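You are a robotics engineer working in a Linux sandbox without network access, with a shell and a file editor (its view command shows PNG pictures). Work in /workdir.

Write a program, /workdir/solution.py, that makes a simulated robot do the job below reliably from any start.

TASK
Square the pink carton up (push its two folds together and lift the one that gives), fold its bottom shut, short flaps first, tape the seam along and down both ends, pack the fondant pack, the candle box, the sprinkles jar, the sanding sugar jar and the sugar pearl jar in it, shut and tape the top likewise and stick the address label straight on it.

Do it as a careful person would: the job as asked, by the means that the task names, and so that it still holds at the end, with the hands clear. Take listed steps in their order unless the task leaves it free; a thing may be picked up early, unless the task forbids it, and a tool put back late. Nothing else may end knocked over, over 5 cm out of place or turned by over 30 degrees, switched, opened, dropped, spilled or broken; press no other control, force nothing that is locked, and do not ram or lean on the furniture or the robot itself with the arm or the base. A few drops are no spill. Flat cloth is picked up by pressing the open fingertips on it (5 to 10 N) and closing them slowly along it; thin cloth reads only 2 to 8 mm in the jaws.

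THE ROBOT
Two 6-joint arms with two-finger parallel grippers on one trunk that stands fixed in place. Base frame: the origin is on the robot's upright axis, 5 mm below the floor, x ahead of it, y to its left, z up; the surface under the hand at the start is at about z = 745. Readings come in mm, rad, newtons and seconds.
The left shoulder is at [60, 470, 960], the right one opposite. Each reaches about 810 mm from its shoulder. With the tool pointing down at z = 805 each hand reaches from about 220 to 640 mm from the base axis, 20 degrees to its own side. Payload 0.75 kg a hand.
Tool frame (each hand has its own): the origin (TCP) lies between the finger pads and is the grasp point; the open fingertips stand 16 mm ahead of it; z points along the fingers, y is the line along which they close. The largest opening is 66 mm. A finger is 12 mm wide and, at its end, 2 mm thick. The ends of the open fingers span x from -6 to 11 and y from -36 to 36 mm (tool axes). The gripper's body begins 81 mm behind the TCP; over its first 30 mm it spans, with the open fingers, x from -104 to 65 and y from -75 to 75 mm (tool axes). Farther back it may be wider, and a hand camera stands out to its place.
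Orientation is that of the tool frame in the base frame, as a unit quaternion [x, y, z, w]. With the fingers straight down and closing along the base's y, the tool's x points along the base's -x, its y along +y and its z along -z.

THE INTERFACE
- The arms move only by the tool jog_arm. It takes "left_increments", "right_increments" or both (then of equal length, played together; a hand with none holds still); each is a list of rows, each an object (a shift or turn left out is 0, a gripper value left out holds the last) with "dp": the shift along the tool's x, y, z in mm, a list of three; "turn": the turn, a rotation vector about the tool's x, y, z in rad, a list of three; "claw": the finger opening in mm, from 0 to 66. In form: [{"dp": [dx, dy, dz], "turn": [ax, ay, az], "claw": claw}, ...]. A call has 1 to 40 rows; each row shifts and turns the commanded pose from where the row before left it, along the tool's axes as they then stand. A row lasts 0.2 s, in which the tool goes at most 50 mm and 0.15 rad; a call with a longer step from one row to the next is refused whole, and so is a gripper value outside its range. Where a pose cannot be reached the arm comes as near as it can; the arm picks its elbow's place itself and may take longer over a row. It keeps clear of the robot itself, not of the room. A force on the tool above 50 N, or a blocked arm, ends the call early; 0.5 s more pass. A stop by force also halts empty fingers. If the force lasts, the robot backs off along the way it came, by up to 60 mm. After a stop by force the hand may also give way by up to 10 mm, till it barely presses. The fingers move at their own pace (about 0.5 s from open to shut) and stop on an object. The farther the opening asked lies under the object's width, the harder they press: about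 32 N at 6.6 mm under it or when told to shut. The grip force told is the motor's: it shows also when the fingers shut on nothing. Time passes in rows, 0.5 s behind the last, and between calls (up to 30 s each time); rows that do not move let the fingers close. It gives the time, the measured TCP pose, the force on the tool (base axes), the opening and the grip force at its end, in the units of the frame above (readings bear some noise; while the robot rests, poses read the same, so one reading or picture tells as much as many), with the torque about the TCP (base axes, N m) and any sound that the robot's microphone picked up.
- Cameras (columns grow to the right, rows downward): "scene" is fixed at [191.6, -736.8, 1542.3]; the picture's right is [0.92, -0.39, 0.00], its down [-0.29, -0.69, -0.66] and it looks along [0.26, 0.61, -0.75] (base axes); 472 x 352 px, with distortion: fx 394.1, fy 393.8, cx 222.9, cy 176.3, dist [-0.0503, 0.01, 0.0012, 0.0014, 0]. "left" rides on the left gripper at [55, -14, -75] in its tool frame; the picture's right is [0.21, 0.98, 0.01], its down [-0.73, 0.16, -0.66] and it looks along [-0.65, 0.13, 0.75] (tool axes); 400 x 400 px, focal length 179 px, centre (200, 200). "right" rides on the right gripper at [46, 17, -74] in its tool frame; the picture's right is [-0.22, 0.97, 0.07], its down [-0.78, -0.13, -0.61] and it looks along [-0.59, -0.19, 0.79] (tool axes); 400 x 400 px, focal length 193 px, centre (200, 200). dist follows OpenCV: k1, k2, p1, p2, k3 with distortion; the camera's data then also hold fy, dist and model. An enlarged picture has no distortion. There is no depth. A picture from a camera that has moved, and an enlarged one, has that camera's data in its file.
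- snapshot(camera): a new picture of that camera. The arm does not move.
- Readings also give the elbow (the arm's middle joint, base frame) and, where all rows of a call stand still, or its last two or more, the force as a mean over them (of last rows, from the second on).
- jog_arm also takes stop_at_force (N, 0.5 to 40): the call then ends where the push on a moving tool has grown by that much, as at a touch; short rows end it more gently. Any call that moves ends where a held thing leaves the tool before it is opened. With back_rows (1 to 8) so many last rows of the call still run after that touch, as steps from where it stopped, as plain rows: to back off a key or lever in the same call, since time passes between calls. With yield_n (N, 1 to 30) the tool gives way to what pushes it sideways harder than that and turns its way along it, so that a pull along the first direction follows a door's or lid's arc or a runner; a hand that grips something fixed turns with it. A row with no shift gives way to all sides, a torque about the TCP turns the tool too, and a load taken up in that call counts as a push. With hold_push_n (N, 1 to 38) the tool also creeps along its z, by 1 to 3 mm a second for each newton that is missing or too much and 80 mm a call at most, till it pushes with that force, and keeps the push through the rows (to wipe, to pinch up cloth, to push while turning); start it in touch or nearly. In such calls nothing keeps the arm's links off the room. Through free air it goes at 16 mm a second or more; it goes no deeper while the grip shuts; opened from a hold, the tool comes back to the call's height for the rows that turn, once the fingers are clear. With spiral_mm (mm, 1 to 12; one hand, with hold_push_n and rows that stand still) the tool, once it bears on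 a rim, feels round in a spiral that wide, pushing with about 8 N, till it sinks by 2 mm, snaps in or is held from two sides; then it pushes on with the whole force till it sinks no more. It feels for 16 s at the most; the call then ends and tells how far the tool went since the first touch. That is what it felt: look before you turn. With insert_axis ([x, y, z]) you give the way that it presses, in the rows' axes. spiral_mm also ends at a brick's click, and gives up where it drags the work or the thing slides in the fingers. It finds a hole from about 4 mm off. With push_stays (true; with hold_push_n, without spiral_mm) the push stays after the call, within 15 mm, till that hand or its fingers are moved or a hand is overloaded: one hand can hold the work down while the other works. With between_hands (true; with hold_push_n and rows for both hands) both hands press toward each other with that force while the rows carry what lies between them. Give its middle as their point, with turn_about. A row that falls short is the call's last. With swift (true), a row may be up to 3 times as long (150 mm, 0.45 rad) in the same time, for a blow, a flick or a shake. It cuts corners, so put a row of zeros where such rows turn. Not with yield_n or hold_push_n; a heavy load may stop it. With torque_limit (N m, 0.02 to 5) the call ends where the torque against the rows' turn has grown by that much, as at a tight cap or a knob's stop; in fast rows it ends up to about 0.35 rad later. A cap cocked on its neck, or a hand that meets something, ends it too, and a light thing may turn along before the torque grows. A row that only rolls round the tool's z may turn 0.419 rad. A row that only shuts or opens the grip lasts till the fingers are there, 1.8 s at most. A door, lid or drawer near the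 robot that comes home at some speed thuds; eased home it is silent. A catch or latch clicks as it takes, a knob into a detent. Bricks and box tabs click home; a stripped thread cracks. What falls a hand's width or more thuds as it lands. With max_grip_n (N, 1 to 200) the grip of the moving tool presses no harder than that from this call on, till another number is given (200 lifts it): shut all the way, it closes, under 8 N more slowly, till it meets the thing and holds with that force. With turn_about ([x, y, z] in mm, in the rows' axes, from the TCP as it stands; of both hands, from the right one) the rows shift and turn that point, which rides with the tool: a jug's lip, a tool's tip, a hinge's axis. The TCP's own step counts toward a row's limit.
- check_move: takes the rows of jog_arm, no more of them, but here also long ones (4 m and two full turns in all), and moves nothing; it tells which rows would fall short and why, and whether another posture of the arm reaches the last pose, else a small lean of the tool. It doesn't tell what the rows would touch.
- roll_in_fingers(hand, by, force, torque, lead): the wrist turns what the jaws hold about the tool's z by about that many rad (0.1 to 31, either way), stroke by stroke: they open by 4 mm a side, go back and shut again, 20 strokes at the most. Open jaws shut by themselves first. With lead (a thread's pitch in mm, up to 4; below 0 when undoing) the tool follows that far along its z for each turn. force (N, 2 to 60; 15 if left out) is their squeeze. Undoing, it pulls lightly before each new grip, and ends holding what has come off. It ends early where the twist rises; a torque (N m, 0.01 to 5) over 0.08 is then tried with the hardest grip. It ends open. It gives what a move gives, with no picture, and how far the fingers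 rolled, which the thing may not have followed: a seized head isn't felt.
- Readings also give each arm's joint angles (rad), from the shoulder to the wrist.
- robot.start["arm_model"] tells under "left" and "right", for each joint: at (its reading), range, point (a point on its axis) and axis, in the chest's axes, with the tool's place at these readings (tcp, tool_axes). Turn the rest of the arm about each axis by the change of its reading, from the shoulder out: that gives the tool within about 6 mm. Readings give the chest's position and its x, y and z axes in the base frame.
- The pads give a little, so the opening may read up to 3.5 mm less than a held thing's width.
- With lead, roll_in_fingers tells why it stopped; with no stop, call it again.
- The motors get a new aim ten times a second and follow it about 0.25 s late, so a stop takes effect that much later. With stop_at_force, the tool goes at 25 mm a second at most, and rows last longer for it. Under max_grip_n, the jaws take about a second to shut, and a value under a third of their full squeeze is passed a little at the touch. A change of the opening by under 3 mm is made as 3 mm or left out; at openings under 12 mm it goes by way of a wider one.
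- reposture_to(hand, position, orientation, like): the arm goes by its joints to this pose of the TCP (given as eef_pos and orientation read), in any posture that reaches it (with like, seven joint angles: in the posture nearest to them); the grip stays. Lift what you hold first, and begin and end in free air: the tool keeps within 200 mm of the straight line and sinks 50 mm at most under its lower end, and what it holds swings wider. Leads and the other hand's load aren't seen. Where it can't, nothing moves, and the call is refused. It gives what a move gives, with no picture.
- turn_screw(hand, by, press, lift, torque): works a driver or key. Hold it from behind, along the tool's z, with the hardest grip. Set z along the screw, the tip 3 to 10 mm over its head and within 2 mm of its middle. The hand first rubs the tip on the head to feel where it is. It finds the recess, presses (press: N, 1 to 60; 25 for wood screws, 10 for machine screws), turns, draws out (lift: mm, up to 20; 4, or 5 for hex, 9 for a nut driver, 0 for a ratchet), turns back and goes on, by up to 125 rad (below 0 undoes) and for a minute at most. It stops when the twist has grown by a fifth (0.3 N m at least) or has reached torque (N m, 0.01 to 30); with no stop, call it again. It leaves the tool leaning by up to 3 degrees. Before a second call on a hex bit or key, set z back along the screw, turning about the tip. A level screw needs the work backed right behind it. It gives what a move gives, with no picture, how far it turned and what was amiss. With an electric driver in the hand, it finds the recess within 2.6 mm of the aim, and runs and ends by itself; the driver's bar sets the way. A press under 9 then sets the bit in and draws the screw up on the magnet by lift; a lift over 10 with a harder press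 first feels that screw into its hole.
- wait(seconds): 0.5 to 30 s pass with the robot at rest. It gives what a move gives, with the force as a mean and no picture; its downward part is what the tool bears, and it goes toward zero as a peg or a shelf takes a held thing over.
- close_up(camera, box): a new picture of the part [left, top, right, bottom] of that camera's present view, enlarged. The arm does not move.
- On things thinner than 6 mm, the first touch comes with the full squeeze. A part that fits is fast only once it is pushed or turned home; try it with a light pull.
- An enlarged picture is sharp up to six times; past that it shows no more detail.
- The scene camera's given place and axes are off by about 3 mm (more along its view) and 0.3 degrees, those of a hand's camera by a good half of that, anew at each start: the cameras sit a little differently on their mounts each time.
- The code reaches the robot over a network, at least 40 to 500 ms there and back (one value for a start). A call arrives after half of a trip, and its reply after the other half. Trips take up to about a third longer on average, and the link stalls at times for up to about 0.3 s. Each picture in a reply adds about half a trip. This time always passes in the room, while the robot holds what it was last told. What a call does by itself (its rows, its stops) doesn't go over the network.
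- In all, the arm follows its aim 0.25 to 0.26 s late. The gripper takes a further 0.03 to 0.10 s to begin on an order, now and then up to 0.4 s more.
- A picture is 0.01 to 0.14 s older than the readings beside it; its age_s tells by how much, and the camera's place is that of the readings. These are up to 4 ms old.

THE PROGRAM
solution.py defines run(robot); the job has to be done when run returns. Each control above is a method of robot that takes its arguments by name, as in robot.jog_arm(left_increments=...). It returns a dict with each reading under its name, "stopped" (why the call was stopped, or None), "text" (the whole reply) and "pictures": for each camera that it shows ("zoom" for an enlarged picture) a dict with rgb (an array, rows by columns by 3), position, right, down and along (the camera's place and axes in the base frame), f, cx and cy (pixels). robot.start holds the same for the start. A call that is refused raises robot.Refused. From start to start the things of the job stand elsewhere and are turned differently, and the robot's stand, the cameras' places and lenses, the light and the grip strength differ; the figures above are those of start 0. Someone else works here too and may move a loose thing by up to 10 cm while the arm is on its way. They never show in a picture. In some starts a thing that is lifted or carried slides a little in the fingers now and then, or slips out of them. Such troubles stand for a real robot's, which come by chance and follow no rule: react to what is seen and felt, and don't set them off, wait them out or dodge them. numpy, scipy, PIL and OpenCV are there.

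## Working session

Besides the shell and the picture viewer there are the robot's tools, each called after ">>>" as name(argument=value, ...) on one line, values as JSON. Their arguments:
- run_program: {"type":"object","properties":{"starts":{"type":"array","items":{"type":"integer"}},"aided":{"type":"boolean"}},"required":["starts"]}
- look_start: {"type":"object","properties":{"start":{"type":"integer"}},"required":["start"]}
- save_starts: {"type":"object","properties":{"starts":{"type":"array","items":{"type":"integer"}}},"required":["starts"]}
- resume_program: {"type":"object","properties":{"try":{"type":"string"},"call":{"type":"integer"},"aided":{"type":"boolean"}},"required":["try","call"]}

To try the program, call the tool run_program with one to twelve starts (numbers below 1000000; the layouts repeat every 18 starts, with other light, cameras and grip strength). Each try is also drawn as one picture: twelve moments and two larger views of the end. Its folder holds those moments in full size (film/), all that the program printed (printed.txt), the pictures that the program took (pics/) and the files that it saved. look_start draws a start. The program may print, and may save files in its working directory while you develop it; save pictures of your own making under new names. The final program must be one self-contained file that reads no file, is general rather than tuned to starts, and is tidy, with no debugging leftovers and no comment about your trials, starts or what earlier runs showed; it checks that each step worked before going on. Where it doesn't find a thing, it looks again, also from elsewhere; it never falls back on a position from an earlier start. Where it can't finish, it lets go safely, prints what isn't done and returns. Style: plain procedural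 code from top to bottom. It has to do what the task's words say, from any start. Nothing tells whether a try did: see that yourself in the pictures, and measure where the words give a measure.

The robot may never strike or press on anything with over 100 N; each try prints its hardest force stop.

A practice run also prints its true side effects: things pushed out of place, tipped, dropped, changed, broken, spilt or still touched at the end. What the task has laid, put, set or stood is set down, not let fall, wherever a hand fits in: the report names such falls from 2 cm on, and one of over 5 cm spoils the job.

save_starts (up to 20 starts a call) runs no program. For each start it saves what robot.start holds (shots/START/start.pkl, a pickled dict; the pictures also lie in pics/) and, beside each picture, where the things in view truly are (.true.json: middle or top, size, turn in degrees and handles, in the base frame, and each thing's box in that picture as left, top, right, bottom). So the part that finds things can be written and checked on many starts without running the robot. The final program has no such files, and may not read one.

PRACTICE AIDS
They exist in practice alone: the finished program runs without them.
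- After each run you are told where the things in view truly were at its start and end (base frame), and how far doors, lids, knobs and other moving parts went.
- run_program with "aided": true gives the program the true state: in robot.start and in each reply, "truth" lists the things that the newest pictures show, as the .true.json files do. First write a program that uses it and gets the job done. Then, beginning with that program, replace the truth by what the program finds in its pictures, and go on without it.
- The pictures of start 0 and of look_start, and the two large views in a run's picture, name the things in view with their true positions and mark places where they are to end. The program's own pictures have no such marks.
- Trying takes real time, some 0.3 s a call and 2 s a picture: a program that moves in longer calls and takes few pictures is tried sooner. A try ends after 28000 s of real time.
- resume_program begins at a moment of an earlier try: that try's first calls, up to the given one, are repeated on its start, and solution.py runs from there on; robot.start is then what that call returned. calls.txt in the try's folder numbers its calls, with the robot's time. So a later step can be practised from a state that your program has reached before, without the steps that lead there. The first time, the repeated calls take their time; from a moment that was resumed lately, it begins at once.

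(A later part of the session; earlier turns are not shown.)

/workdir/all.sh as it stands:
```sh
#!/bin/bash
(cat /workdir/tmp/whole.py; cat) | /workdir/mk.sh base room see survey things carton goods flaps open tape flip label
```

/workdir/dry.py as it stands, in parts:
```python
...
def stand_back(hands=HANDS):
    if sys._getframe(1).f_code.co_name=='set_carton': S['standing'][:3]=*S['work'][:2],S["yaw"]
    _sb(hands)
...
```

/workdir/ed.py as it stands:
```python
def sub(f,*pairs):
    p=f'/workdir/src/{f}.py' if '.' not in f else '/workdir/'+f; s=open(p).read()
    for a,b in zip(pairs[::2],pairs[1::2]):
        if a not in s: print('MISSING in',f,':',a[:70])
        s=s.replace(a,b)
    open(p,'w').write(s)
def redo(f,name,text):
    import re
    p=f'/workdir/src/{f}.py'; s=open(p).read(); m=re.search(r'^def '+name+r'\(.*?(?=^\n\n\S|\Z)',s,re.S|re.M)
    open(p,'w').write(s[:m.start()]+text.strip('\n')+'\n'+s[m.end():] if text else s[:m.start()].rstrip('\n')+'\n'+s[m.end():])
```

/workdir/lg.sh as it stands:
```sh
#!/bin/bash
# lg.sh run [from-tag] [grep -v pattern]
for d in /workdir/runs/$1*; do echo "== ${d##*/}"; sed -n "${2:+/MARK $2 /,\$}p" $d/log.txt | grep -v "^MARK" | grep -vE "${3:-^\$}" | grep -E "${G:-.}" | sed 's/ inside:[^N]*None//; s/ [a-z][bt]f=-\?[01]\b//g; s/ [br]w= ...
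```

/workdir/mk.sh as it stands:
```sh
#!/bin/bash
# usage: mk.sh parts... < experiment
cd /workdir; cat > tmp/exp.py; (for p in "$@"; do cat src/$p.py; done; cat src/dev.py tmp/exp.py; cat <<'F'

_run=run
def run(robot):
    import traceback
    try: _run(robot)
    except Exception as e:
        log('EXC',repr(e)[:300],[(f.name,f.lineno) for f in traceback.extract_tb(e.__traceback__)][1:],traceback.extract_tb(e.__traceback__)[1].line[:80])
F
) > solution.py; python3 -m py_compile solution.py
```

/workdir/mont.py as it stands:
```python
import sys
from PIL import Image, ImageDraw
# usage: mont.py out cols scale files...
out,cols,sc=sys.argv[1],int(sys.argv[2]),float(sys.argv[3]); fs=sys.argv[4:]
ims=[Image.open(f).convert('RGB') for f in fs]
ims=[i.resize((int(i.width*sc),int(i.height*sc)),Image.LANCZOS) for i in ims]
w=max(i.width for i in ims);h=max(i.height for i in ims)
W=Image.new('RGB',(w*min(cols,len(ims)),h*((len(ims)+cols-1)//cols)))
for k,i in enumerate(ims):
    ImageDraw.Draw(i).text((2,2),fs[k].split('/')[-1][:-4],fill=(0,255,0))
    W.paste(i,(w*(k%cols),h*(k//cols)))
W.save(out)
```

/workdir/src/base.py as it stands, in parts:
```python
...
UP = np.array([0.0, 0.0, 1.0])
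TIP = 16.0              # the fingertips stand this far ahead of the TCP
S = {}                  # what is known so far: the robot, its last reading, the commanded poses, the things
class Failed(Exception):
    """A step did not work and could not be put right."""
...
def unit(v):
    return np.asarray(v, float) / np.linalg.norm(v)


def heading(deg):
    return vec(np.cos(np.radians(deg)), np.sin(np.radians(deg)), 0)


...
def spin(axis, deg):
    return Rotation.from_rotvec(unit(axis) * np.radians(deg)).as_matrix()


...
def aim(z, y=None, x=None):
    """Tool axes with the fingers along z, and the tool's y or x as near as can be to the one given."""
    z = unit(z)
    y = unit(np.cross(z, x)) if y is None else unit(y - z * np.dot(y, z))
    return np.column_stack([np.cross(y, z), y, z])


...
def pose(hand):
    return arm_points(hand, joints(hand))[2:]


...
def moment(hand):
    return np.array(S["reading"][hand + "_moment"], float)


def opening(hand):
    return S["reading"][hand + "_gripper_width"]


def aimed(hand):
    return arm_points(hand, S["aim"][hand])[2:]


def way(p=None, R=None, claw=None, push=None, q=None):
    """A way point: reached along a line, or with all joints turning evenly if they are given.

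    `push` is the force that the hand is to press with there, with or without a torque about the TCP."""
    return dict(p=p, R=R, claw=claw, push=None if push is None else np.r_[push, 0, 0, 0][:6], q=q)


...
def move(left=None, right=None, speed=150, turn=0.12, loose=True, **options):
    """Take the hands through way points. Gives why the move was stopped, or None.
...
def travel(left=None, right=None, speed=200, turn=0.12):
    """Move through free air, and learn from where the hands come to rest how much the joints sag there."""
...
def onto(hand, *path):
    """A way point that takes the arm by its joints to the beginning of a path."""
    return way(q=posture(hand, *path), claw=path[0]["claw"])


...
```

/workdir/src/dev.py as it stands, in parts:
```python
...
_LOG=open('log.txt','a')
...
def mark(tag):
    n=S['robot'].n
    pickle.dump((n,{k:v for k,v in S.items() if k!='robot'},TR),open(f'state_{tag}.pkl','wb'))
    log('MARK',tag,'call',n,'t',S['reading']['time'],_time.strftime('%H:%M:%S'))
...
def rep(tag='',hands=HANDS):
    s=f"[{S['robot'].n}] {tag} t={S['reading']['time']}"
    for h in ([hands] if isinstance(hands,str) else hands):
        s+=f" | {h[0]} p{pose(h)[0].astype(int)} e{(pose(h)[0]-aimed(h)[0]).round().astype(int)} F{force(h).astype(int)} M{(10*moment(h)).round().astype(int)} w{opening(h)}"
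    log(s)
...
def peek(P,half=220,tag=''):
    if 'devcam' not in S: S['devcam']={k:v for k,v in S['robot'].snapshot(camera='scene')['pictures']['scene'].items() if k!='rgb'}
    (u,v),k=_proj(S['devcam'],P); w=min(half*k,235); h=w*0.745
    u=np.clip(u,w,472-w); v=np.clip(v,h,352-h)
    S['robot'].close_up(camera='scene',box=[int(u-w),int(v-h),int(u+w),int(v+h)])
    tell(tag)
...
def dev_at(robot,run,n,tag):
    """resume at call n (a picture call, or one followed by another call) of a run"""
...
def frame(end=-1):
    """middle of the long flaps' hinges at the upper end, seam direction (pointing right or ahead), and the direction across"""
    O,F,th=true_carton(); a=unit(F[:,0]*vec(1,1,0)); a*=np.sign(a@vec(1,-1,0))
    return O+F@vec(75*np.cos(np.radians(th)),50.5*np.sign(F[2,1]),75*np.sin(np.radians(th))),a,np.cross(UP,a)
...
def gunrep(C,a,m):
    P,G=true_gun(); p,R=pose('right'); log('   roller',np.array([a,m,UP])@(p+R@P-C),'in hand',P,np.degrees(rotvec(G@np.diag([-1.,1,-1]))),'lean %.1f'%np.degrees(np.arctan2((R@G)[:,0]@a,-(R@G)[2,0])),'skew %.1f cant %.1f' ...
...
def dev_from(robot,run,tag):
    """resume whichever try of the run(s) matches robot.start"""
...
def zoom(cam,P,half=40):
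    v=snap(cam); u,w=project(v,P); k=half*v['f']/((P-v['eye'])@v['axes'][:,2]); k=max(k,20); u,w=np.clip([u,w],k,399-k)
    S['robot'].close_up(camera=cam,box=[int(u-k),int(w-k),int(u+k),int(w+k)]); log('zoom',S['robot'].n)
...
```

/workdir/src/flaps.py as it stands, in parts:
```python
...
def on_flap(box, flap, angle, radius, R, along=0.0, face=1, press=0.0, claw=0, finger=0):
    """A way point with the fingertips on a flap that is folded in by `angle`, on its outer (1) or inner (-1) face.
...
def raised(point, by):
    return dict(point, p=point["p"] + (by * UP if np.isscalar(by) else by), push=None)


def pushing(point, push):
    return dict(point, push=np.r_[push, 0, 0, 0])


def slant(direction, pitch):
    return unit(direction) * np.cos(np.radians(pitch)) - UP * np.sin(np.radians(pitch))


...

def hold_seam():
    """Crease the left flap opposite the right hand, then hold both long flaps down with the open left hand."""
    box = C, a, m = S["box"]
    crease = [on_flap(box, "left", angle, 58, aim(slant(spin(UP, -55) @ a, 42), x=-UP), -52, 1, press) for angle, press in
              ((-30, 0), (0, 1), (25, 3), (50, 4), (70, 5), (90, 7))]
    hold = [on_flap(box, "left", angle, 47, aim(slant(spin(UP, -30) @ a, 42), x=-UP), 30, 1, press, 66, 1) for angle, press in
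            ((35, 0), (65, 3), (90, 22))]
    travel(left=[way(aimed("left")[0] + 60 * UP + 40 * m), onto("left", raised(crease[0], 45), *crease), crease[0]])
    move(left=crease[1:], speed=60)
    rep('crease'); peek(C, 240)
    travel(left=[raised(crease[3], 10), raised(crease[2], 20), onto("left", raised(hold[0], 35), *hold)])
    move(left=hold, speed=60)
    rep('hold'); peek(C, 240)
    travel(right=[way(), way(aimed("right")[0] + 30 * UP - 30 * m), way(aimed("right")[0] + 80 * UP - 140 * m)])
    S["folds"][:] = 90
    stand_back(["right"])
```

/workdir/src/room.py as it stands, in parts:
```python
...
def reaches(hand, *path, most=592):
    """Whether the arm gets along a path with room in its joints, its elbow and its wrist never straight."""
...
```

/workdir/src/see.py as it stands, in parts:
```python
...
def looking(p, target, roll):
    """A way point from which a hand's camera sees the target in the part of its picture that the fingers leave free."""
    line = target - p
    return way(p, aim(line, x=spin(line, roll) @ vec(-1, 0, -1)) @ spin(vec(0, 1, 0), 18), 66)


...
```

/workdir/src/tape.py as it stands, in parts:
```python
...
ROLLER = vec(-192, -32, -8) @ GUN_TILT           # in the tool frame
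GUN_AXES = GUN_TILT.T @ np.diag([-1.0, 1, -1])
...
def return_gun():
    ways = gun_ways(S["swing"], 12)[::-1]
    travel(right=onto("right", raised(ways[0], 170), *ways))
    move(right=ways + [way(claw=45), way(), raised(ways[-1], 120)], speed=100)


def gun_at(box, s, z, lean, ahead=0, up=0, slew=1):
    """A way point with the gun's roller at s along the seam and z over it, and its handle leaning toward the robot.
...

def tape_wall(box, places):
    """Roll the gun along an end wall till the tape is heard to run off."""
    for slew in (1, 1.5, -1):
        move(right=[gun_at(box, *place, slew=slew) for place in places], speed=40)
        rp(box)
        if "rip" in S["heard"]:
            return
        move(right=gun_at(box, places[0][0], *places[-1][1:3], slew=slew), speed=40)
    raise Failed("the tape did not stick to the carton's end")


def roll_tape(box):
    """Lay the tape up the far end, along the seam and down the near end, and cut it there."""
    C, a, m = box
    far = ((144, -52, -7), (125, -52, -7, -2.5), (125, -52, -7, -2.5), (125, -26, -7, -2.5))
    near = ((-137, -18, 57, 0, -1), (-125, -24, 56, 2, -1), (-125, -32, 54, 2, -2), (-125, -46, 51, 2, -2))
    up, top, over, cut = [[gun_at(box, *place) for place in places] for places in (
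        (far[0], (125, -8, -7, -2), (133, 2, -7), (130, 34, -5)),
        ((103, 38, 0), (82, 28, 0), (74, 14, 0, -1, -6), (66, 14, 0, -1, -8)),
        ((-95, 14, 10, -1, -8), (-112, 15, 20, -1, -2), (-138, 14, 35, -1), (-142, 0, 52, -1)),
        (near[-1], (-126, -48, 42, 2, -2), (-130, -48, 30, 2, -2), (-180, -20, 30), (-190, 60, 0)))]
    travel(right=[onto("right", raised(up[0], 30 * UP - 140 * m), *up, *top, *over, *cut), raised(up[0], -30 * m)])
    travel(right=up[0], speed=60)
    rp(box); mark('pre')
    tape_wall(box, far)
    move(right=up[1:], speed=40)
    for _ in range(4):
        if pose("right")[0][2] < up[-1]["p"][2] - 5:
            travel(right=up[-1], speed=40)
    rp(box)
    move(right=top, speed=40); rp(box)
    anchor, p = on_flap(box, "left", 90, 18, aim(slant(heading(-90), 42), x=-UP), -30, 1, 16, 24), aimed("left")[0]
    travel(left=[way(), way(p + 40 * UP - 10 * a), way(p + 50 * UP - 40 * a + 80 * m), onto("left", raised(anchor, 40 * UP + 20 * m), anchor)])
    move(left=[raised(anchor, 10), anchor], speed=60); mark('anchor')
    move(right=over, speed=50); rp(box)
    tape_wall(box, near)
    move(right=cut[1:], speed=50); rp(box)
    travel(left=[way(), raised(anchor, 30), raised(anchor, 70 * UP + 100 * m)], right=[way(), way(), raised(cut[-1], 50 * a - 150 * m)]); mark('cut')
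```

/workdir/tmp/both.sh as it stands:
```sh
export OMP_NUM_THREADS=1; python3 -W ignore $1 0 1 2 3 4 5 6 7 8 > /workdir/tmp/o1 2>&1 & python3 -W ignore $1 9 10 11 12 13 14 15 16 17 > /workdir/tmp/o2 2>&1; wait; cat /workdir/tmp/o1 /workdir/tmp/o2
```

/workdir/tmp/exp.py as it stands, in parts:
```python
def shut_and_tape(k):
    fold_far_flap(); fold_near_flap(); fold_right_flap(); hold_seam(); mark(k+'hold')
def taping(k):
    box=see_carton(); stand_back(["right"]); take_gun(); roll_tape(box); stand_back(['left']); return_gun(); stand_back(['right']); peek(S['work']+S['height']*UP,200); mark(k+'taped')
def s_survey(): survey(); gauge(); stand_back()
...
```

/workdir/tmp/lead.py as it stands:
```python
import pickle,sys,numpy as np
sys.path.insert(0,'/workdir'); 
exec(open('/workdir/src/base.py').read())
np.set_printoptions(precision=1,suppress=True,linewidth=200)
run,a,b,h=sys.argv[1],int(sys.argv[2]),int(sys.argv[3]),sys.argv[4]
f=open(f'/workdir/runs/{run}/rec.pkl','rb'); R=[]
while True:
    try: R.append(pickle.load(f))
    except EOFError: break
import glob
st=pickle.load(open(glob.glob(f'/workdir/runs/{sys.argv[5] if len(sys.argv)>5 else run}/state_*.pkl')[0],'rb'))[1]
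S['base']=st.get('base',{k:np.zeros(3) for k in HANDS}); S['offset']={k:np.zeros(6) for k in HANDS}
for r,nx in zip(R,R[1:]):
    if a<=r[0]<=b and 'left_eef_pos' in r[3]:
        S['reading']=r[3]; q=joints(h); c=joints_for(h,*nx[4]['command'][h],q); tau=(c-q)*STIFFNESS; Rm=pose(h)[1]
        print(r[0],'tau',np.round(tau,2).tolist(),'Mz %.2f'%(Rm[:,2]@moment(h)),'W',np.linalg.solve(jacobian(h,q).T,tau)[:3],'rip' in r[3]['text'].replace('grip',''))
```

```bash
cd /workdir && grep -n "def looking" -A8 src/*.py; cat >> src/dev.py <<'E'
def far_view(C=None):
    C,a,m=frame() if C is None else C
    travel(right=onto('right',looking(C+215*a-110*m+90*UP,C+113*a-30*UP,0))); zoom('right',C+113*a-25*UP,70)
E
./all.sh <<'E'
def run(robot):
    dev_at(robot,101,156,'pre'); C,a,m=frame()
    travel(right=way(aimed('right')[0]-140*m+30*UP)); return_gun(); stand_back(['right']); far_view()
E
```

```text
src/see.py:54:def looking(p, target, roll):
src/see.py-55-    """A way point from which a hand's camera sees the target in the part of its picture that the fingers leave free."""
src/see.py-56-    line = target - p
src/see.py-57-    return way(p, aim(line, x=spin(line, roll) @ vec(-1, 0, -1)) @ spin(vec(0, 1, 0), 18), 66)
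src/see.py-58-
src/see.py-59-
src/see.py-60-def likeness(view, tint, spread):
src/see.py-61-    """For each pixel, how like its tint is to the one given: from 0 to 1."""
src/see.py-62-    return np.exp(-0.5 * (((view["tint"] - tint) / spread) ** 2).sum(2)).astype(np.float32)
```

>>> resume_program(try="101_start6", call=156, aided=true)

```text
start 6: the program ran to its end; ended at 293 s after 4 calls; force stops 0; side effects: order carton back bottom is still touched; order carton front bottom is still touched; picture: runs/102_start6/film.png
truly, at the start (base frame, mm): pink carton middle [432.0, -75.0, 740.0], turned -91.0 degrees; fondant pack middle [306.0, 216.0, 754.0], turned 5.0 degrees; pink carton inside top [387.0, -74.0, 817.0], turned -91.0 degrees; candle box middle [445.0, 245.0, 751.0], turned 86.0 degrees; sprinkles jar middle [333.0, 128.0, 772.0], turned -109.0 degrees; sanding sugar jar middle [458.0, 92.0, 772.0], turned 113.0 degrees; sugar pearl jar middle [368.0, 320.0, 772.0], turned 46.0 degrees; address label middle [582.0, 206.0, 813.0], turned -80.0 degrees; pink carton left bottom flap middle [348.0, -38.0, 747.0], turned to 0.0 degrees (shut 90.0, open 0.0); pink carton front bottom flap middle [343.0, -73.0, 740.0], turned to 0.0 degrees (shut 90.0, open 0.0); pink carton back bottom flap middle [339.0, -223.0, 749.0], turned to 0.0 degrees (shut 90.0, open 0.0); pink carton left wall middle [433.0, -40.0, 747.0], turned to 2.0 degrees (shut 90.0, open 0.0); pink carton back wall middle [428.0, -225.0, 749.0], turned to 178.0 degrees (shut 90.0, open 0.0); pink carton left top flap middle [518.0, -42.0, 747.0], turned to 0.0 degrees (shut 90.0, open 0.0); pink carton front top flap middle [521.0, -78.0, 740.0], turned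 to 0.0 degrees (shut 90.0, open 0.0); label feeder middle [608.0, 210.0, 776.0], turned -80.0 degrees
truly, at the end (base frame, mm): pink carton middle [411.0, -240.0, 865.0], turned -13.0 degrees; fondant pack middle [306.0, 216.0, 754.0], turned 5.0 degrees; pink carton inside top [427.0, -165.0, 909.0], turned -13.0 degrees; candle box middle [445.0, 245.0, 751.0], turned 86.0 degrees; sprinkles jar middle [333.0, 128.0, 772.0], turned -109.0 degrees; sanding sugar jar middle [458.0, 92.0, 772.0], turned 113.0 degrees; sugar pearl jar middle [368.0, 320.0, 772.0], turned 46.0 degrees; address label middle [582.0, 206.0, 813.0], turned -80.0 degrees; pink carton back bottom flap middle [437.0, -128.0, 915.0], turned to 90.3 degrees (shut 90.0, open 0.0); pink carton front bottom flap middle [419.0, -203.0, 915.0], turned to 90.3 degrees (shut 90.0, open 0.0); pink carton left bottom flap middle [356.0, -149.0, 911.0], turned to 90.0 degrees (shut 90.0, open 0.0); pink carton back wall middle [445.0, -90.0, 865.0], turned to 90.4 degrees (shut 90.0, open 0.0); pink carton left wall middle [319.0, -141.0, 865.0], turned to 89.6 degrees (shut 90.0, open 0.0); pink carton back top flap middle [445.0, -90.0, 776.0], turned to -0.2 degrees (shut 90.0, open 0.0); pink carton front top flap middle [411.0, -239.0, 776.0], turned to 1.3 degrees (shut 90.0, open 0.0); pink carton left top flap middle [319.0, -141.0, 780.0], turned to -0.0 degrees (shut 90.0, open 0.0)
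truly, parts that move: pink carton left bottom flap turns from 90 (shut) to 0 (open) degrees: 0 at the start, 0 to 90 on the way, 90 at the end; pink carton front bottom flap turns from 90 (shut) to 0 (open) degrees: 0 at the start, 0 to 90.3 on the way, 90.3 at the end; pink carton back bottom flap turns from 90 (shut) to 0 (open) degrees: 0 at the start, 0 to 90.3 on the way, 90.3 at the end; pink carton left wall turns from 90 (shut) to 0 (open) degrees: 2 at the start, 2 to 89.6 on the way, 89.6 at the end; pink carton back wall turns from 90 (shut) to 0 (open) degrees: 178 at the start, 90.4 to 178 on the way, 90.4 at the end; pink carton left top flap turns from 90 (shut) to 0 (open) degrees: 0 at the start, 0 to 0 on the way, -0 at the end; pink carton front top flap turns from 90 (shut) to 0 (open) degrees: 0 at the start, 0 to 1.4 on the way, 1.3 at the end; pink carton back top flap turns from 90 (shut) to 0 (open) degrees: -0.2 at the start, -0.2 to -0.2 on the way, -0.2 at the end
```

```bash
cd /workdir && W=190 ./lg.sh 102 '' 'TRUE|restate'; python3 mont.py tmp/a.png 2 1 runs/102_start6/p0*.png
```

```text
== 102_start6
EXC Failed('the right arm does not reach [614 -319 1005]') [('run', 1781), ('far_view', 1761), ('onto', 357), ('posture', 352), ('course', 345)] travel(right=way(aimed('right')[0]-140*m+30*U
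Traceback (most recent call last):
  File "/workdir/mont.py", line 5, in <module>
    ims=[Image.open(f).convert('RGB') for f in fs]
         ~~~~~~~~~~^^^
FileNotFoundError: [Errno 2] No such file or directory: 'runs/102_start6/p0*.png'
```

```bash
cd /workdir && python3 - <<'E'
from ed import *
redo('dev','far_view','''def far_view(C=None):
    C,a,m=frame() if C is None else C; P=C+113*a-25*UP
    ws=[looking(C+s*a+k*m+z*UP,P,r) for s,k,z in ((200,-130,40),(180,-130,40),(160,-130,30),(150,-130,30)) for r in (0,30,-30,60,-60,90,-90)]
    travel(right=onto('right',next(w for w in ws if reaches('right',w)))); zoom('right',P,70)
''')
E
./all.sh <<'E'
def run(robot):
    dev_at(robot,101,156,'pre'); C,a,m=frame()
    travel(right=way(aimed('right')[0]-140*m+30*UP)); return_gun(); stand_back(['right']); far_view()
E
```

```text
(no output)
```

>>> resume_program(try="101_start6", call=156, aided=true)

```text
start 6: the program ran to its end; ended at 298 s after 8 calls; force stops 0; side effects: order carton back bottom is still touched; order carton front bottom is still touched; picture: runs/103_start6/film.png
truly, at the start (base frame, mm): pink carton middle [432.0, -75.0, 740.0], turned -91.0 degrees; fondant pack middle [306.0, 216.0, 754.0], turned 5.0 degrees; pink carton inside top [387.0, -74.0, 817.0], turned -91.0 degrees; candle box middle [445.0, 245.0, 751.0], turned 86.0 degrees; sprinkles jar middle [333.0, 128.0, 772.0], turned -109.0 degrees; sanding sugar jar middle [458.0, 92.0, 772.0], turned 113.0 degrees; sugar pearl jar middle [368.0, 320.0, 772.0], turned 46.0 degrees; address label middle [582.0, 206.0, 813.0], turned -80.0 degrees; pink carton left bottom flap middle [348.0, -38.0, 747.0], turned to 0.0 degrees (shut 90.0, open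 0.0); pink carton front bottom flap middle [343.0, -73.0, 740.0], turned to 0.0 degrees (shut 90.0, open 0.0); pink carton back bottom flap middle [339.0, -223.0, 749.0], turned to 0.0 degrees (shut 90.0, open 0.0); pink carton left wall middle [433.0, -40.0, 747.0], turned to 2.0 degrees (shut 90.0, open 0.0); pink carton back wall middle [428.0, -225.0, 749.0], turned to 178.0 degrees (shut 90.0, open 0.0); pink carton left top flap middle [518.0, -42.0, 747.0], turned to 0.0 degrees (shut 90.0, open 0.0); pink carton front top flap middle [521.0, -78.0, 740.0], turned to 0.0 degrees (shut 90.0, open 0.0); label feeder middle [608.0, 210.0, 776.0], turned -80.0 degrees
truly, at the end (base frame, mm): pink carton middle [411.0, -240.0, 865.0], turned -13.0 degrees; fondant pack middle [306.0, 216.0, 754.0], turned 5.0 degrees; pink carton inside top [427.0, -165.0, 909.0], turned -13.0 degrees; candle box middle [445.0, 245.0, 751.0], turned 86.0 degrees; sprinkles jar middle [333.0, 128.0, 772.0], turned -109.0 degrees; sanding sugar jar middle [458.0, 92.0, 772.0], turned 113.0 degrees; sugar pearl jar middle [368.0, 320.0, 772.0], turned 46.0 degrees; address label middle [582.0, 206.0, 813.0], turned -80.0 degrees; pink carton back bottom flap middle [437.0, -128.0, 915.0], turned to 90.3 degrees (shut 90.0, open 0.0); pink carton front bottom flap middle [419.0, -203.0, 915.0], turned to 90.3 degrees (shut 90.0, open 0.0); pink carton right bottom flap middle [500.0, -181.0, 911.0], turned to 90.1 degrees (shut 90.0, open 0.0); pink carton left bottom flap middle [356.0, -149.0, 911.0], turned to 90.0 degrees (shut 90.0, open 0.0); pink carton back wall middle [445.0, -90.0, 865.0], turned to 90.4 degrees (shut 90.0, open 0.0); pink carton right wall middle [537.0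, -190.0, 865.0], turned to 89.6 degrees (shut 90.0, open 0.0); pink carton left wall middle [319.0, -141.0, 865.0], turned to 89.6 degrees (shut 90.0, open 0.0); pink carton back top flap middle [445.0, -90.0, 776.0], turned to -0.2 degrees (shut 90.0, open 0.0)
truly, parts that move: pink carton left bottom flap turns from 90 (shut) to 0 (open) degrees: 0 at the start, 0 to 90 on the way, 90 at the end; pink carton front bottom flap turns from 90 (shut) to 0 (open) degrees: 0 at the start, 0 to 90.3 on the way, 90.3 at the end; pink carton back bottom flap turns from 90 (shut) to 0 (open) degrees: 0 at the start, 0 to 90.3 on the way, 90.3 at the end; pink carton left wall turns from 90 (shut) to 0 (open) degrees: 2 at the start, 2 to 89.6 on the way, 89.6 at the end; pink carton back wall turns from 90 (shut) to 0 (open) degrees: 178 at the start, 90.4 to 178 on the way, 90.4 at the end; pink carton left top flap turns from 90 (shut) to 0 (open) degrees: 0 at the start, 0 to 0 on the way, -0 at the end; pink carton front top flap turns from 90 (shut) to 0 (open) degrees: 0 at the start, 0 to 0 on the way, 0 at the end; pink carton back top flap turns from 90 (shut) to 0 (open) degrees: -0.2 at the start, -0.2 to -0.2 on the way, -0.2 at the end
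```

```bash
cd /workdir && W=190 ./lg.sh 103 '' 'TRUE|restate'; ls runs/093_start6/p01[5-9]*; grep -n "heard\|roller" runs/093_start6/log.txt | cut -c1-120; python3 mont.py tmp/a.png 3 1 runs/103_start6/p0*.png runs/093_start6/p0164.png runs/101_start6/p0149.png
```

```text
== 103_start6
zoom 164

runs/093_start6/p0152.png
runs/093_start6/p0155.png
runs/093_start6/p0157.png
runs/093_start6/p0164.png
runs/093_start6/p0166.png
runs/093_start6/p0167.png
runs/093_start6/p0168.png
runs/093_start6/p0169.png
37:   roller [145.2  -5.5 -79.8] in hand [-176.   -25.3  -75.1] [  1.2 -20.3   0.8]
39:  [148] heard: rip
42:   roller [ 97.2  -9.3 -16.5] in hand [-179.8  -16.9  -74.4] [  0.7 -20.1  -1.7]
43:  [150] heard: rip
46:   roller [ 84.1  -0.6 -17.7] in hand [-180.7  -21.2  -70.2] [  0.1 -19.1  -0.8]
51:   roller [-104.1  -11.8  -51.1] in hand [-180.8  -27.   -82.1] [  2.7 -21.9   1.2]
55:   roller [-178.9  -11.1   56.8] in hand [-173.2  -24.8  -81.4] [  2.7 -22.2   1.4]
```

View /workdir/tmp/a.png

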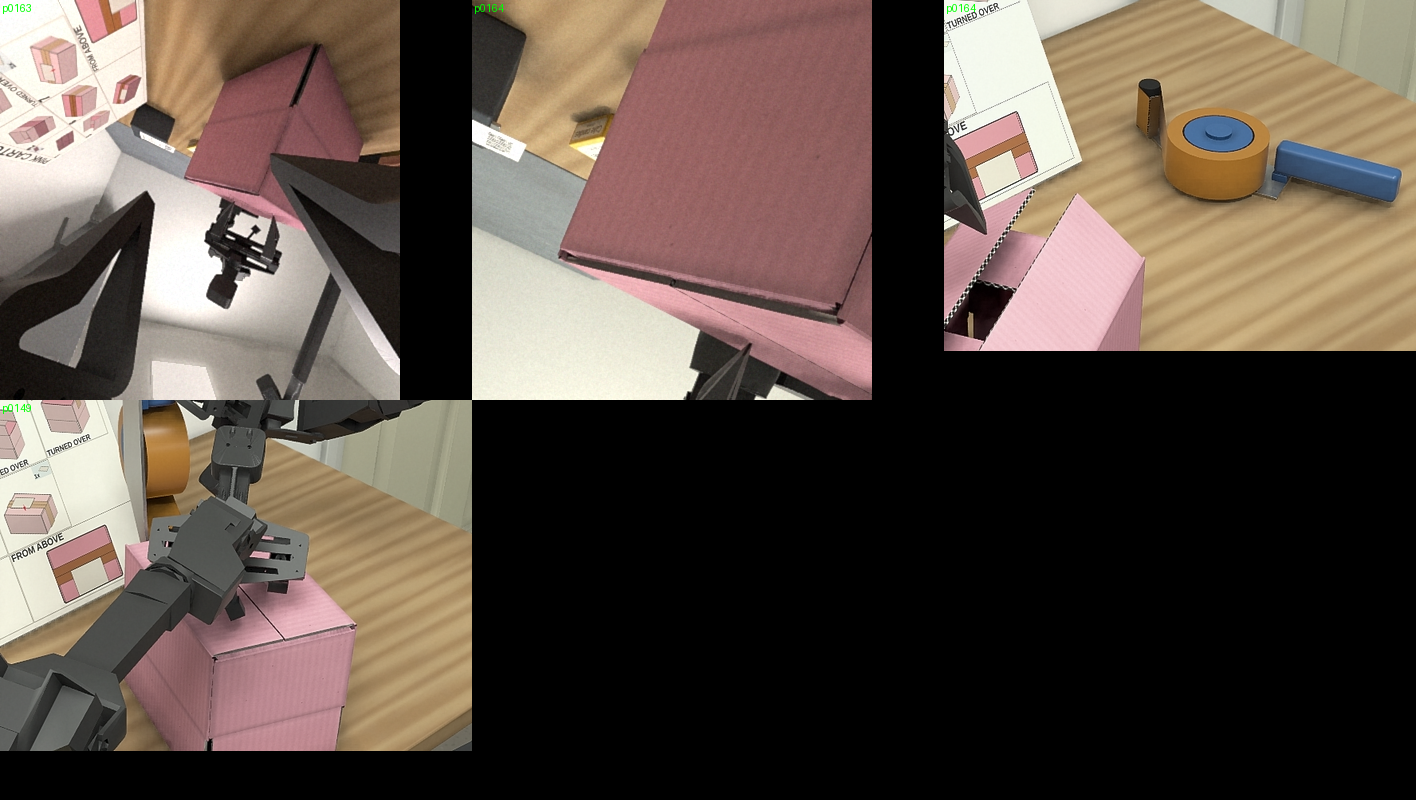

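```bash
cd /workdir && ./all.sh <<'E'
def run(robot):
    dev_from(robot,'096_start','pre')
    C,a,m=frame(); C=C+S['gauge']; box=C,a,m
    R=aim(slant(a,30),x=-UP); stop=way(C-116*a-30*UP-TIP*R[:,2],R,66)
    move(left=[way(aimed('left')[0]-30*a),raised(stop,-30*a)]); travel(left=way()); move(left=stop,speed=40)
    def rp(t):
        _LOG.write(t+' Mz %.2f w %.1f'%(pose('right')[1][:,2]@moment('right'),opening('right'))); peek(C+50*a+50*UP,240); C1,a1,m1=frame();  gunrep(C1,a1,m1)
    g=lambda s,z,f=0:gun_at(box,s,z,-10,-f,slew=0)
    travel(right=g(140,-2),speed=60)
    for f in (1,2,2.7,3.4,4,4.6,5.2,6,7,8,9):
        move(right=[g(125,-2,f)]*2,left=[pushing(stop,max(f-2.5,0)*a)]*2,speed=15); h=S['heard']; rp(str(f))
        if h: break
    for z in (-12,-22,-32):
        move(right=[g(125,z,2)]*2,left=stop,speed=15); rp(str(z))
    move(right=g(140,-32),left=stop); rp('off')
    for sp in (60,100,150,220):
        travel(right=g(150,-40),speed=60)
        move(right=[g(125,-40,2.5)]*2,speed=sp); h=S['heard']; rp(str(sp))
        if h: break
    travel(right=[g(150,-40),raised(g(150,-20),-140*m)]); return_gun(); stand_back(['right']); far_view()
E
```

```text
(no output)
```

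>>> resume_program(try="096_start6", call=175, aided=true)

```text
start 6: the program ran to its end; ended at 370 s after 43 calls; force stops 0; side effects: none; picture: runs/104_start6/film.png
truly, at the start (base frame, mm): pink carton middle [432.0, -75.0, 740.0], turned -91.0 degrees; fondant pack middle [306.0, 216.0, 754.0], turned 5.0 degrees; pink carton inside top [387.0, -74.0, 817.0], turned -91.0 degrees; candle box middle [445.0, 245.0, 751.0], turned 86.0 degrees; sprinkles jar middle [333.0, 128.0, 772.0], turned -109.0 degrees; sanding sugar jar middle [458.0, 92.0, 772.0], turned 113.0 degrees; sugar pearl jar middle [368.0, 320.0, 772.0], turned 46.0 degrees; address label middle [582.0, 206.0, 813.0], turned -80.0 degrees; pink carton left bottom flap middle [348.0, -38.0, 747.0], turned to 0.0 degrees (shut 90.0, open 0.0); pink carton front bottom flap middle [343.0, -73.0, 740.0], turned to 0.0 degrees (shut 90.0, open 0.0); pink carton back bottom flap middle [339.0, -223.0, 749.0], turned to 0.0 degrees (shut 90.0, open 0.0); pink carton left wall middle [433.0, -40.0, 747.0], turned to 2.0 degrees (shut 90.0, open 0.0); pink carton back wall middle [428.0, -225.0, 749.0], turned to 178.0 degrees (shut 90.0, open 0.0); pink carton left top flap middle [518.0, -42.0, 747.0], turned to 0.0 degrees (shut 90.0, open 0.0); pink carton front top flap middle [521.0, -78.0, 740.0], turned to 0.0 degrees (shut 90.0, open 0.0); label feeder middle [608.0, 210.0, 776.0], turned -80.0 degrees
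truly, at the end (base frame, mm): pink carton middle [412.0, -204.0, 865.0], turned -15.0 degrees; fondant pack middle [306.0, 216.0, 754.0], turned 5.0 degrees; pink carton inside top [432.0, -130.0, 909.0], turned -15.0 degrees; candle box middle [445.0, 245.0, 751.0], turned 86.0 degrees; sprinkles jar middle [333.0, 128.0, 772.0], turned -109.0 degrees; sanding sugar jar middle [458.0, 92.0, 772.0], turned 113.0 degrees; sugar pearl jar middle [368.0, 320.0, 772.0], turned 46.0 degrees; address label middle [582.0, 206.0, 813.0], turned -80.0 degrees; pink carton left wall middle [325.0, -100.0, 865.0], turned to 89.5 degrees (shut 90.0, open 0.0); pink carton left bottom flap middle [362.0, -111.0, 912.0], turned to 89.9 degrees (shut 90.0, open 0.0); pink carton left top flap middle [325.0, -100.0, 780.0], turned to 0.0 degrees (shut 90.0, open 0.0); pink carton front bottom flap middle [422.0, -167.0, 915.0], turned to 90.2 degrees (shut 90.0, open 0.0); pink carton back bottom flap middle [444.0, -93.0, 915.0], turned to 90.2 degrees (shut 90.0, open 0.0); pink carton back wall middle [454.0, -56.0, 865.0], turned to 90.5 degrees (shut 90.0, open 0.0); pink carton right wall middle [541.0, -159.0, 865.0], turned to 89.5 degrees (shut 90.0, open 0.0); pink carton front top flap middle [412.0, -203.0, 776.0], turned to 0.6 degrees (shut 90.0, open 0.0)
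truly, parts that move: pink carton left bottom flap turns from 90 (shut) to 0 (open) degrees: 0 at the start, 0 to 90 on the way, 89.9 at the end; pink carton front bottom flap turns from 90 (shut) to 0 (open) degrees: 0 at the start, 0 to 90.3 on the way, 90.2 at the end; pink carton back bottom flap turns from 90 (shut) to 0 (open) degrees: 0 at the start, 0 to 90.3 on the way, 90.2 at the end; pink carton left wall turns from 90 (shut) to 0 (open) degrees: 2 at the start, 2 to 89.6 on the way, 89.5 at the end; pink carton back wall turns from 90 (shut) to 0 (open) degrees: 178 at the start, 90.4 to 178 on the way, 90.5 at the end; pink carton left top flap turns from 90 (shut) to 0 (open) degrees: 0 at the start, 0 to 0 on the way, 0 at the end; pink carton front top flap turns from 90 (shut) to 0 (open) degrees: 0 at the start, 0 to 0.6 on the way, 0.6 at the end; pink carton back top flap turns from 90 (shut) to 0 (open) degrees: 0.6 at the start, 0.6 to 0.6 on the way, 0.6 at the end
```

```bash
cd /workdir && W=190 ./lg.sh 104 '' 'TRUE|restate' | sed 's/in hand.*lean/lean/; s/skew.*//'; python3 mont.py tmp/a.png 1 0.8 $(ls runs/104_start6/p0*.png | tail -1)
```

```text
== 104_start6
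 roller [126.5 -2.6 -11.2] lean -12.0 
 roller [127.3 -2 -10.9] lean -11.5 
 roller [127.3 0.3 -11.1] lean -11.3 
 roller [127.5 -2.5 -10.7] lean -10.9 
 [188] heard: rip
 roller [128.3 -2.6 -11.4] lean -10.4 
 roller [128.1 2.7 -16.3] lean -9.7 
 roller [126.7 1.9 -25.5] lean -10.3 
 roller [127.7 2.5 -34.2] lean -9.8 
 [196] heard: snap
 roller [154.4 -5 -34 ] lean -8.2 
 roller [128.1 2.7 -51.5] lean -10.3 
 roller [128.5 4.6 -52.3] lean -9.7 
 roller [127.1 4.4 -55.3] lean -9.7 
 roller [127.8 3.3 -54.4] lean -9.6 
zoom 218
```

View /workdir/tmp/a.png

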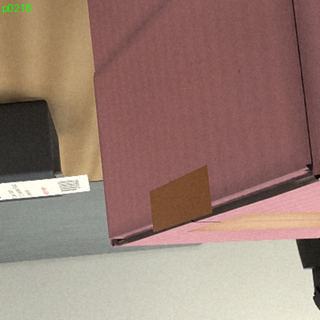

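```bash
cd /workdir && grep " Mz" runs/104_start6/log.txt | sed 's/TRUE.*carton://; s/  */ /g'; python3 tmp/lead.py 104_start6 180 200 right 096_start6 | cut -c1-70
```

```text
1 Mz -0.21 w 21.7[181] [ 411 -208 865] y-15 t90
2 Mz -0.56 w 21.7[183] [ 410 -206 865] y-15 t90
2.7 Mz -0.58 w 21.7[185] [ 409 -206 865] y-15 t90
3.4 Mz -0.82 w 21.8[187] [ 410 -206 865] y-15 t90
4 Mz -0.91 w 21.8[189] [ 410 -206 865] y-15 t90
-12 Mz -0.06 w 21.8[191] [ 410 -205 865] y-15 t90
-22 Mz -0.15 w 21.8[193] [ 410 -205 865] y-15 t90
-32 Mz -0.18 w 21.8[195] [ 410 -205 865] y-15 t90
off Mz -0.06 w 21.8[197] [ 411 -205 865] y-15 t90
60 Mz -0.45 w 21.8[200] [ 409 -205 865] y-15 t90
100 Mz -0.48 w 21.8[204] [ 407 -205 865] y-16 t90
150 Mz -0.64 w 22.0[207] [ 408 -204 865] y-15 t90
220 Mz -0.37 w 22.0[210] [ 409 -203 865] y-15 t90
180 tau [0.64, -12.37, -2.79, 0.91, 0.45, 0.07] Mz -0.21 W [-24.   -4.
182 tau [0.89, -12.42, -2.6, 0.81, 0.31, 0.2] Mz -0.56 W [-24.7  -4.1 
184 tau [1.14, -11.86, -2.84, 0.91, 0.48, 0.24] Mz -0.59 W [-21.8  -3.
186 tau [1.37, -11.34, -2.85, 1.06, 0.55, 0.26] Mz -0.82 W [-20.5  -2.
188 tau [1.55, -11.01, -2.76, 1.09, 0.63, 0.33] Mz -0.92 W [-20.   -1.
190 tau [0.45, -4.21, -2.44, 0.66, 0.44, 0.06] Mz -0.07 W [-0.   1.   
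192 tau [0.43, -4.17, -1.87, 0.84, 0.63, 0.05] Mz -0.16 W [-3.6  0.   
194 tau [0.38, -3.03, -3.43, 0.39, 0.73, 0.11] Mz -0.18 W [9.6 2.6 6. 
196 tau [0.01, -2.66, -7.16, 0.86, 0.28, 0.03] Mz -0.06 W [35.   8.6  
198 tau [-0.18, -3.44, -6.87, 0.68, 0.23, 0.06] Mz -0.03 W [32.8  7.4 
199 tau [0.64, -13.34, 0.88, 1.14, 0.54, 0.04] Mz -0.46 W [-46.9 -10.3
```

```bash
cd /workdir && python3 - <<'E'
from ed import *
redo('tape','gun_at','''def gun_at(box, s, z, lean, ahead=0, up=0):
    """A way point with the gun's roller at s along the seam and z over it, and its handle leaning toward the robot."""
    C, a, m = box
    R, push = spin(m, -lean) @ np.column_stack([-UP, a, -m]) @ GUN_AXES.T, ahead * a + up * UP
    return way(C + s * a + z * UP - R @ ROLLER, R, push=np.r_[push, np.cross(R @ ROLLER / 1000, push)])
''')
redo('tape','tape_wall','''def tape_wall(box, s, places):
    """Press the roller on an end wall till the tape is heard to run off, while the left hand pushes the other way."""
    inward, stuck = -np.sign(s), False
    for press in (5.5, 7, 8.5):
        move(right=[gun_at(box, s, z, lean, inward * share * press, -share) for z, lean, share in places],
             left=[pushing(way(), -inward * max(share * press - 1.5, 0) * box[1] - 12 * UP) for _, _, share in places], speed=30)
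        rp(box)
        if "rip" in S["heard"]:
            return
    raise Failed("the tape did not stick to the carton's end")
'''.replace("inward, stuck = -np.sign(s), False","inward = -np.sign(s)"))
redo('tape','roll_tape','''def roll_tape(box):
    """Lay the tape up the far end, along the seam and down the near end, and cut it there."""
    C, a, m = box
    far, top, near, cut = [[gun_at(box, *place) for place in places] for places in (
        ((144, -31, -7), (126, -31, -7, -0.5), (128, -10, -7), (133, 2, -7), (130, 34, -5)),
        ((103, 38, 0), (86, 28, 0), (80, 14, 0, -1, -6), (40, 14, 0, -1, -9)),
        ((-95, 14, 10, -1, -9), (-112, 15, 20, -1, -2), (-138, 14, 35, -1), (-142, 0, 52, -1), (-135, -18, 58, 0, -1)),
        ((-125, -44, 52, 2, -1), (-126, -48, 42, 2, -2), (-130, -48, 30, 2, -2), (-180, -20, 30), (-190, 60, 0)))]
    hold = pushing(way(), -12 * UP)
    travel(right=[onto("right", raised(far[0], 30 * UP - 130 * m), *far, *top, *near, *cut), raised(far[0], -30 * m)])
    travel(right=far[0], speed=60)
    rp(box); mark('pre')
    tape_wall(box, 125, [(-31, -7, share) for share in (0.2, 0.6, 1, 1)])
    move(left=hold, right=far[1:], speed=40)
    for _ in range(4):
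        if pose("right")[0][2] < far[-1]["p"][2] - 5:
            travel(right=far[-1], speed=40)
    rp(box)
    move(right=top, speed=40); rp(box)
    anchor, p = on_flap(box, "left", 90, 28, aim(slant(spin(UP, -70) @ a, 48), x=a), -30, 1, 12, 66, 1), aimed("left")[0]
    travel(left=[way(), way(p + 25 * UP - 25 * a), way(p + 80 * UP - 30 * a + 60 * m), onto("left", raised(anchor, 60 * UP + 25 * m), anchor), raised(anchor, 12)])
    move(left=[raised(anchor, 0), anchor], speed=60); rp(box); mark('anchor')
    move(right=near, speed=50); rp(box)
    tape_wall(box, -125, [(-20, 58, 0.2), (-22, 58, 0.6), (-24, 58, 1), (-44, 54, 1)])
    move(left=hold, right=cut, speed=50); rp(box)
    travel(left=[way(), raised(anchor, 30 * UP + 15 * m), raised(anchor, 90 * UP + 100 * m)], right=[way(), way(), raised(cut[-1], 50 * a - 150 * m)]); mark('cut')
''')
redo('flaps','hold_seam','''def hold_seam():
    """Fold the left flap, then reach over the seam with that finger, so that its pad holds both long flaps down."""
    box = C, a, m = S["box"]
    R = aim(slant(spin(UP, -40) @ a, 48), x=a)
    fold = [on_flap(box, "left", angle, radius, R, -88, 1, press, 66, 1) for angle, radius, press in
            ((-30, 62, 0), (0, 58, 1), (25, 58, 3), (50, 58, 4), (70, 58, 5), (90, 58, 7), (82, 62, 0), (84, 85, 0), (90, 84, 4), (90, 84, 12))]
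    travel(left=[way(aimed("left")[0] + 60 * UP + 40 * m), onto("left", raised(fold[0], 70), *fold), fold[0]])
    move(left=fold[1:6], speed=60)
    rep('crease'); peek(C, 240)
    move(left=fold[6:], speed=40)
    rep('hold'); peek(C, 240)
    travel(right=[way(), way(aimed("right")[0] + 30 * UP - 30 * m), way(aimed("right")[0] + 80 * UP - 140 * m)])
    S["folds"][:] = 90
    stand_back(["right"])
''')
import numpy as np
exec(open('src/base.py').read())
a=heading(-15); z=unit(spin(UP,-40)@a)*np.cos(.8)-UP*np.sin(.8); print(aim(z,x=a)[:,1])
E
cat dryall.sh; sed -n 1,200p dry.py | cut -c1-220
```

```text
[-0.21954866 -0.81936676  0.52956255]
sh /workdir/tmp/both.sh /workdir/dry.py | python3 -c "
import sys
H={}
for l in sys.stdin:
    if l.startswith('HIT'): k,v=l[4:].split('|'); H.setdefault(k,[]).append(v.split())
    else: print(l.rstrip()[:220])
for k,v in H.items(): print(k,' '.join(a+':'+b for a,b in v) if len(v)<7 else f'{len(v)}x worst {min(int(b) for a,b in v)}')
"
"""dry.py layouts : play all steps on an ideal robot with stubbed vision, watching clearances"""
import sys,os,pickle,shutil,traceback,warnings
d=f'/tmp/dry{os.getpid()}'; os.makedirs(d); os.chdir(d)
exec(open('/workdir/solution.py').read())
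V=os.environ.get('V')
log=(lambda *a:print('   ',*a) if a[0] in('slide','shift','label','swing') else 0) if V else (lambda *a:0)
restate=tips=rep=peek=mark=tell=gauge=look_for=lambda *a,**k:0
class Fake:
    n=0
    def wait(s,**k): return S['reading']
def match_carton(shape,first,spread,cameras=0): return np.array(first,float),1
_slide=slide
_sb=stand_back
def stand_back(hands=HANDS):
    if sys._getframe(1).f_code.co_name=='set_carton': S['standing'][:3]=*S['work'][:2],S["yaw"]
    _sb(hands)
def survey(): pass
def hand_blocks(p,R,w): return [block(p+R@c,R,s) for c,s in (((0,0,-96),(50,150,30)),((0,0,-150),(70,70,100)),((-85,0,-118),(52,42,44)),((52,0,-85),(26,60,30)),((0,0,-56),(40,w+42,50)),((0,0,-20),(24,w+32,24)),((0,0,3),(
def play(plan,options):
    st=[f.name for f in traceback.extract_stack()]; where=S['step']+':'+next(n for n in st[::-1] if n not in('play','move','travel','let_go','stand_back'))+('/back' if 'stand_back' in st else '')
    fr=sys._getframe(); name=None
    while fr:
        if fr.f_code.co_name in('pick','put'): name=fr.f_locals['name']
        fr=fr.f_back
    r=S['reading']=dict(S['reading']); passed={h:[S['command'][h]]+[ordered(h,*s[:2]) for s,_ in rows] for h,rows in plan.items()}
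    for i in range(len(next(iter(plan.values())))):
        r['time']+=.2
        for h,rows in plan.items():
            q=rows[i][0][0]-S['offset'][h]; p,R=arm_points(h,q)[2:]
            r[h+'_eef_pos']=p-S['base'][h]; r[h+'_orientation']=Rotation.from_matrix(R).as_quat(); r[h+'_joint angles']=np.insert(q,2,0); Q[h]=arm_points(h,rows[i][0][0])
            if rows[i][1] is not None: r[h+'_gripper_width']=rows[i][1] or (S['things'][name]['size'][1] if name else 20*('gun' in where))
            if abs(q[4])<.12: hit(where,h[0]+' q5',-1)
        P={h:hand_points(*Q[h][2:],opening(h)) for h in HANDS}
        for h in plan:
            pts=np.vstack([P[h],np.linspace(Q[h][0],Q[h][1],6)-35*UP])
            if h=='right' and opening(h)==20 and 'tape' in where: pts=np.vstack([pts,Q[h][2]+(ROLLER+GUN@GUN_AXES.T)@Q[h][3].T])
            for k,b in S['things'].items():
                if k==name or (k in('gun','handle','roller') and 'tape' in where) or (k=='label' and 'take_label' in where): continue
                hit(where,h[0]+' '+k,gaps(pts,[b]).min()-3)
            hit(where,h[0]+' table',P[h][42:,2].min()-S['table']-3)
            hit(where,h[0]+' platform',gaps(P[h],[block((0,0,783),np.eye(3),(356,1200,100))]).min()-10)
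            if 'standing' in S and ('stand_back' in st or 'travel' in st):
                x,y,w=S['standing'][:3]; hit(where,h[0]+' carton',gaps(pts,carton_blocks((vec(x,y,S['table']+S['height']),heading(w),heading(w+90)),{} if 'shut' in where else dict(zip(FLAPS,S['standing'][4:])))).min()+4)
        hit(where,'hands',gaps(P['left'],hand_blocks(*Q['right'][2:],opening('right'))).min()-5)
    r['time']+=1
    return None,passed
GUN=np.array([vec(132,27,z)+54*heading(t) for t in range(0,360,20) for z in(-28,28)]+[vec(-60,0,0),vec(232,-33.5,0)])-(232,-33.5,0)
def hit(w,k,g):
    if g<0 and V and V in w+k: print(w,k,round(g),*[(Q[h][2]-S['work']).round() for h in HANDS])
    if g<0 and not(w=='pack:put' and 'carton' in k): H.setdefault(w,{})[k]=min(H.get(w,{}).get(k,0),round(g))
for st in map(int,sys.argv[1:]):
    S.clear(); S.update(pickle.load(open(f'/workdir/tmp/sv{st}.pkl','rb')),robot=Fake()); H={}; Q={h:arm_points(h,joints(h)) for h in HANDS}
    choose_work_place(175)
    try: steps(None,os.environ.get('L'))
    except Exception as e: print(st,'EXC',repr(e)[:90],[(f.name,f.lineno) for f in traceback.extract_tb(e.__traceback__)][2:6])
    S['work'][0]<415 and print(st,'WORK',S['work'],S['yaw'])
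    for w in H:
        for k,g in H[w].items(): print('HIT',w,k,'|',st,g)
shutil.rmtree(d)
```

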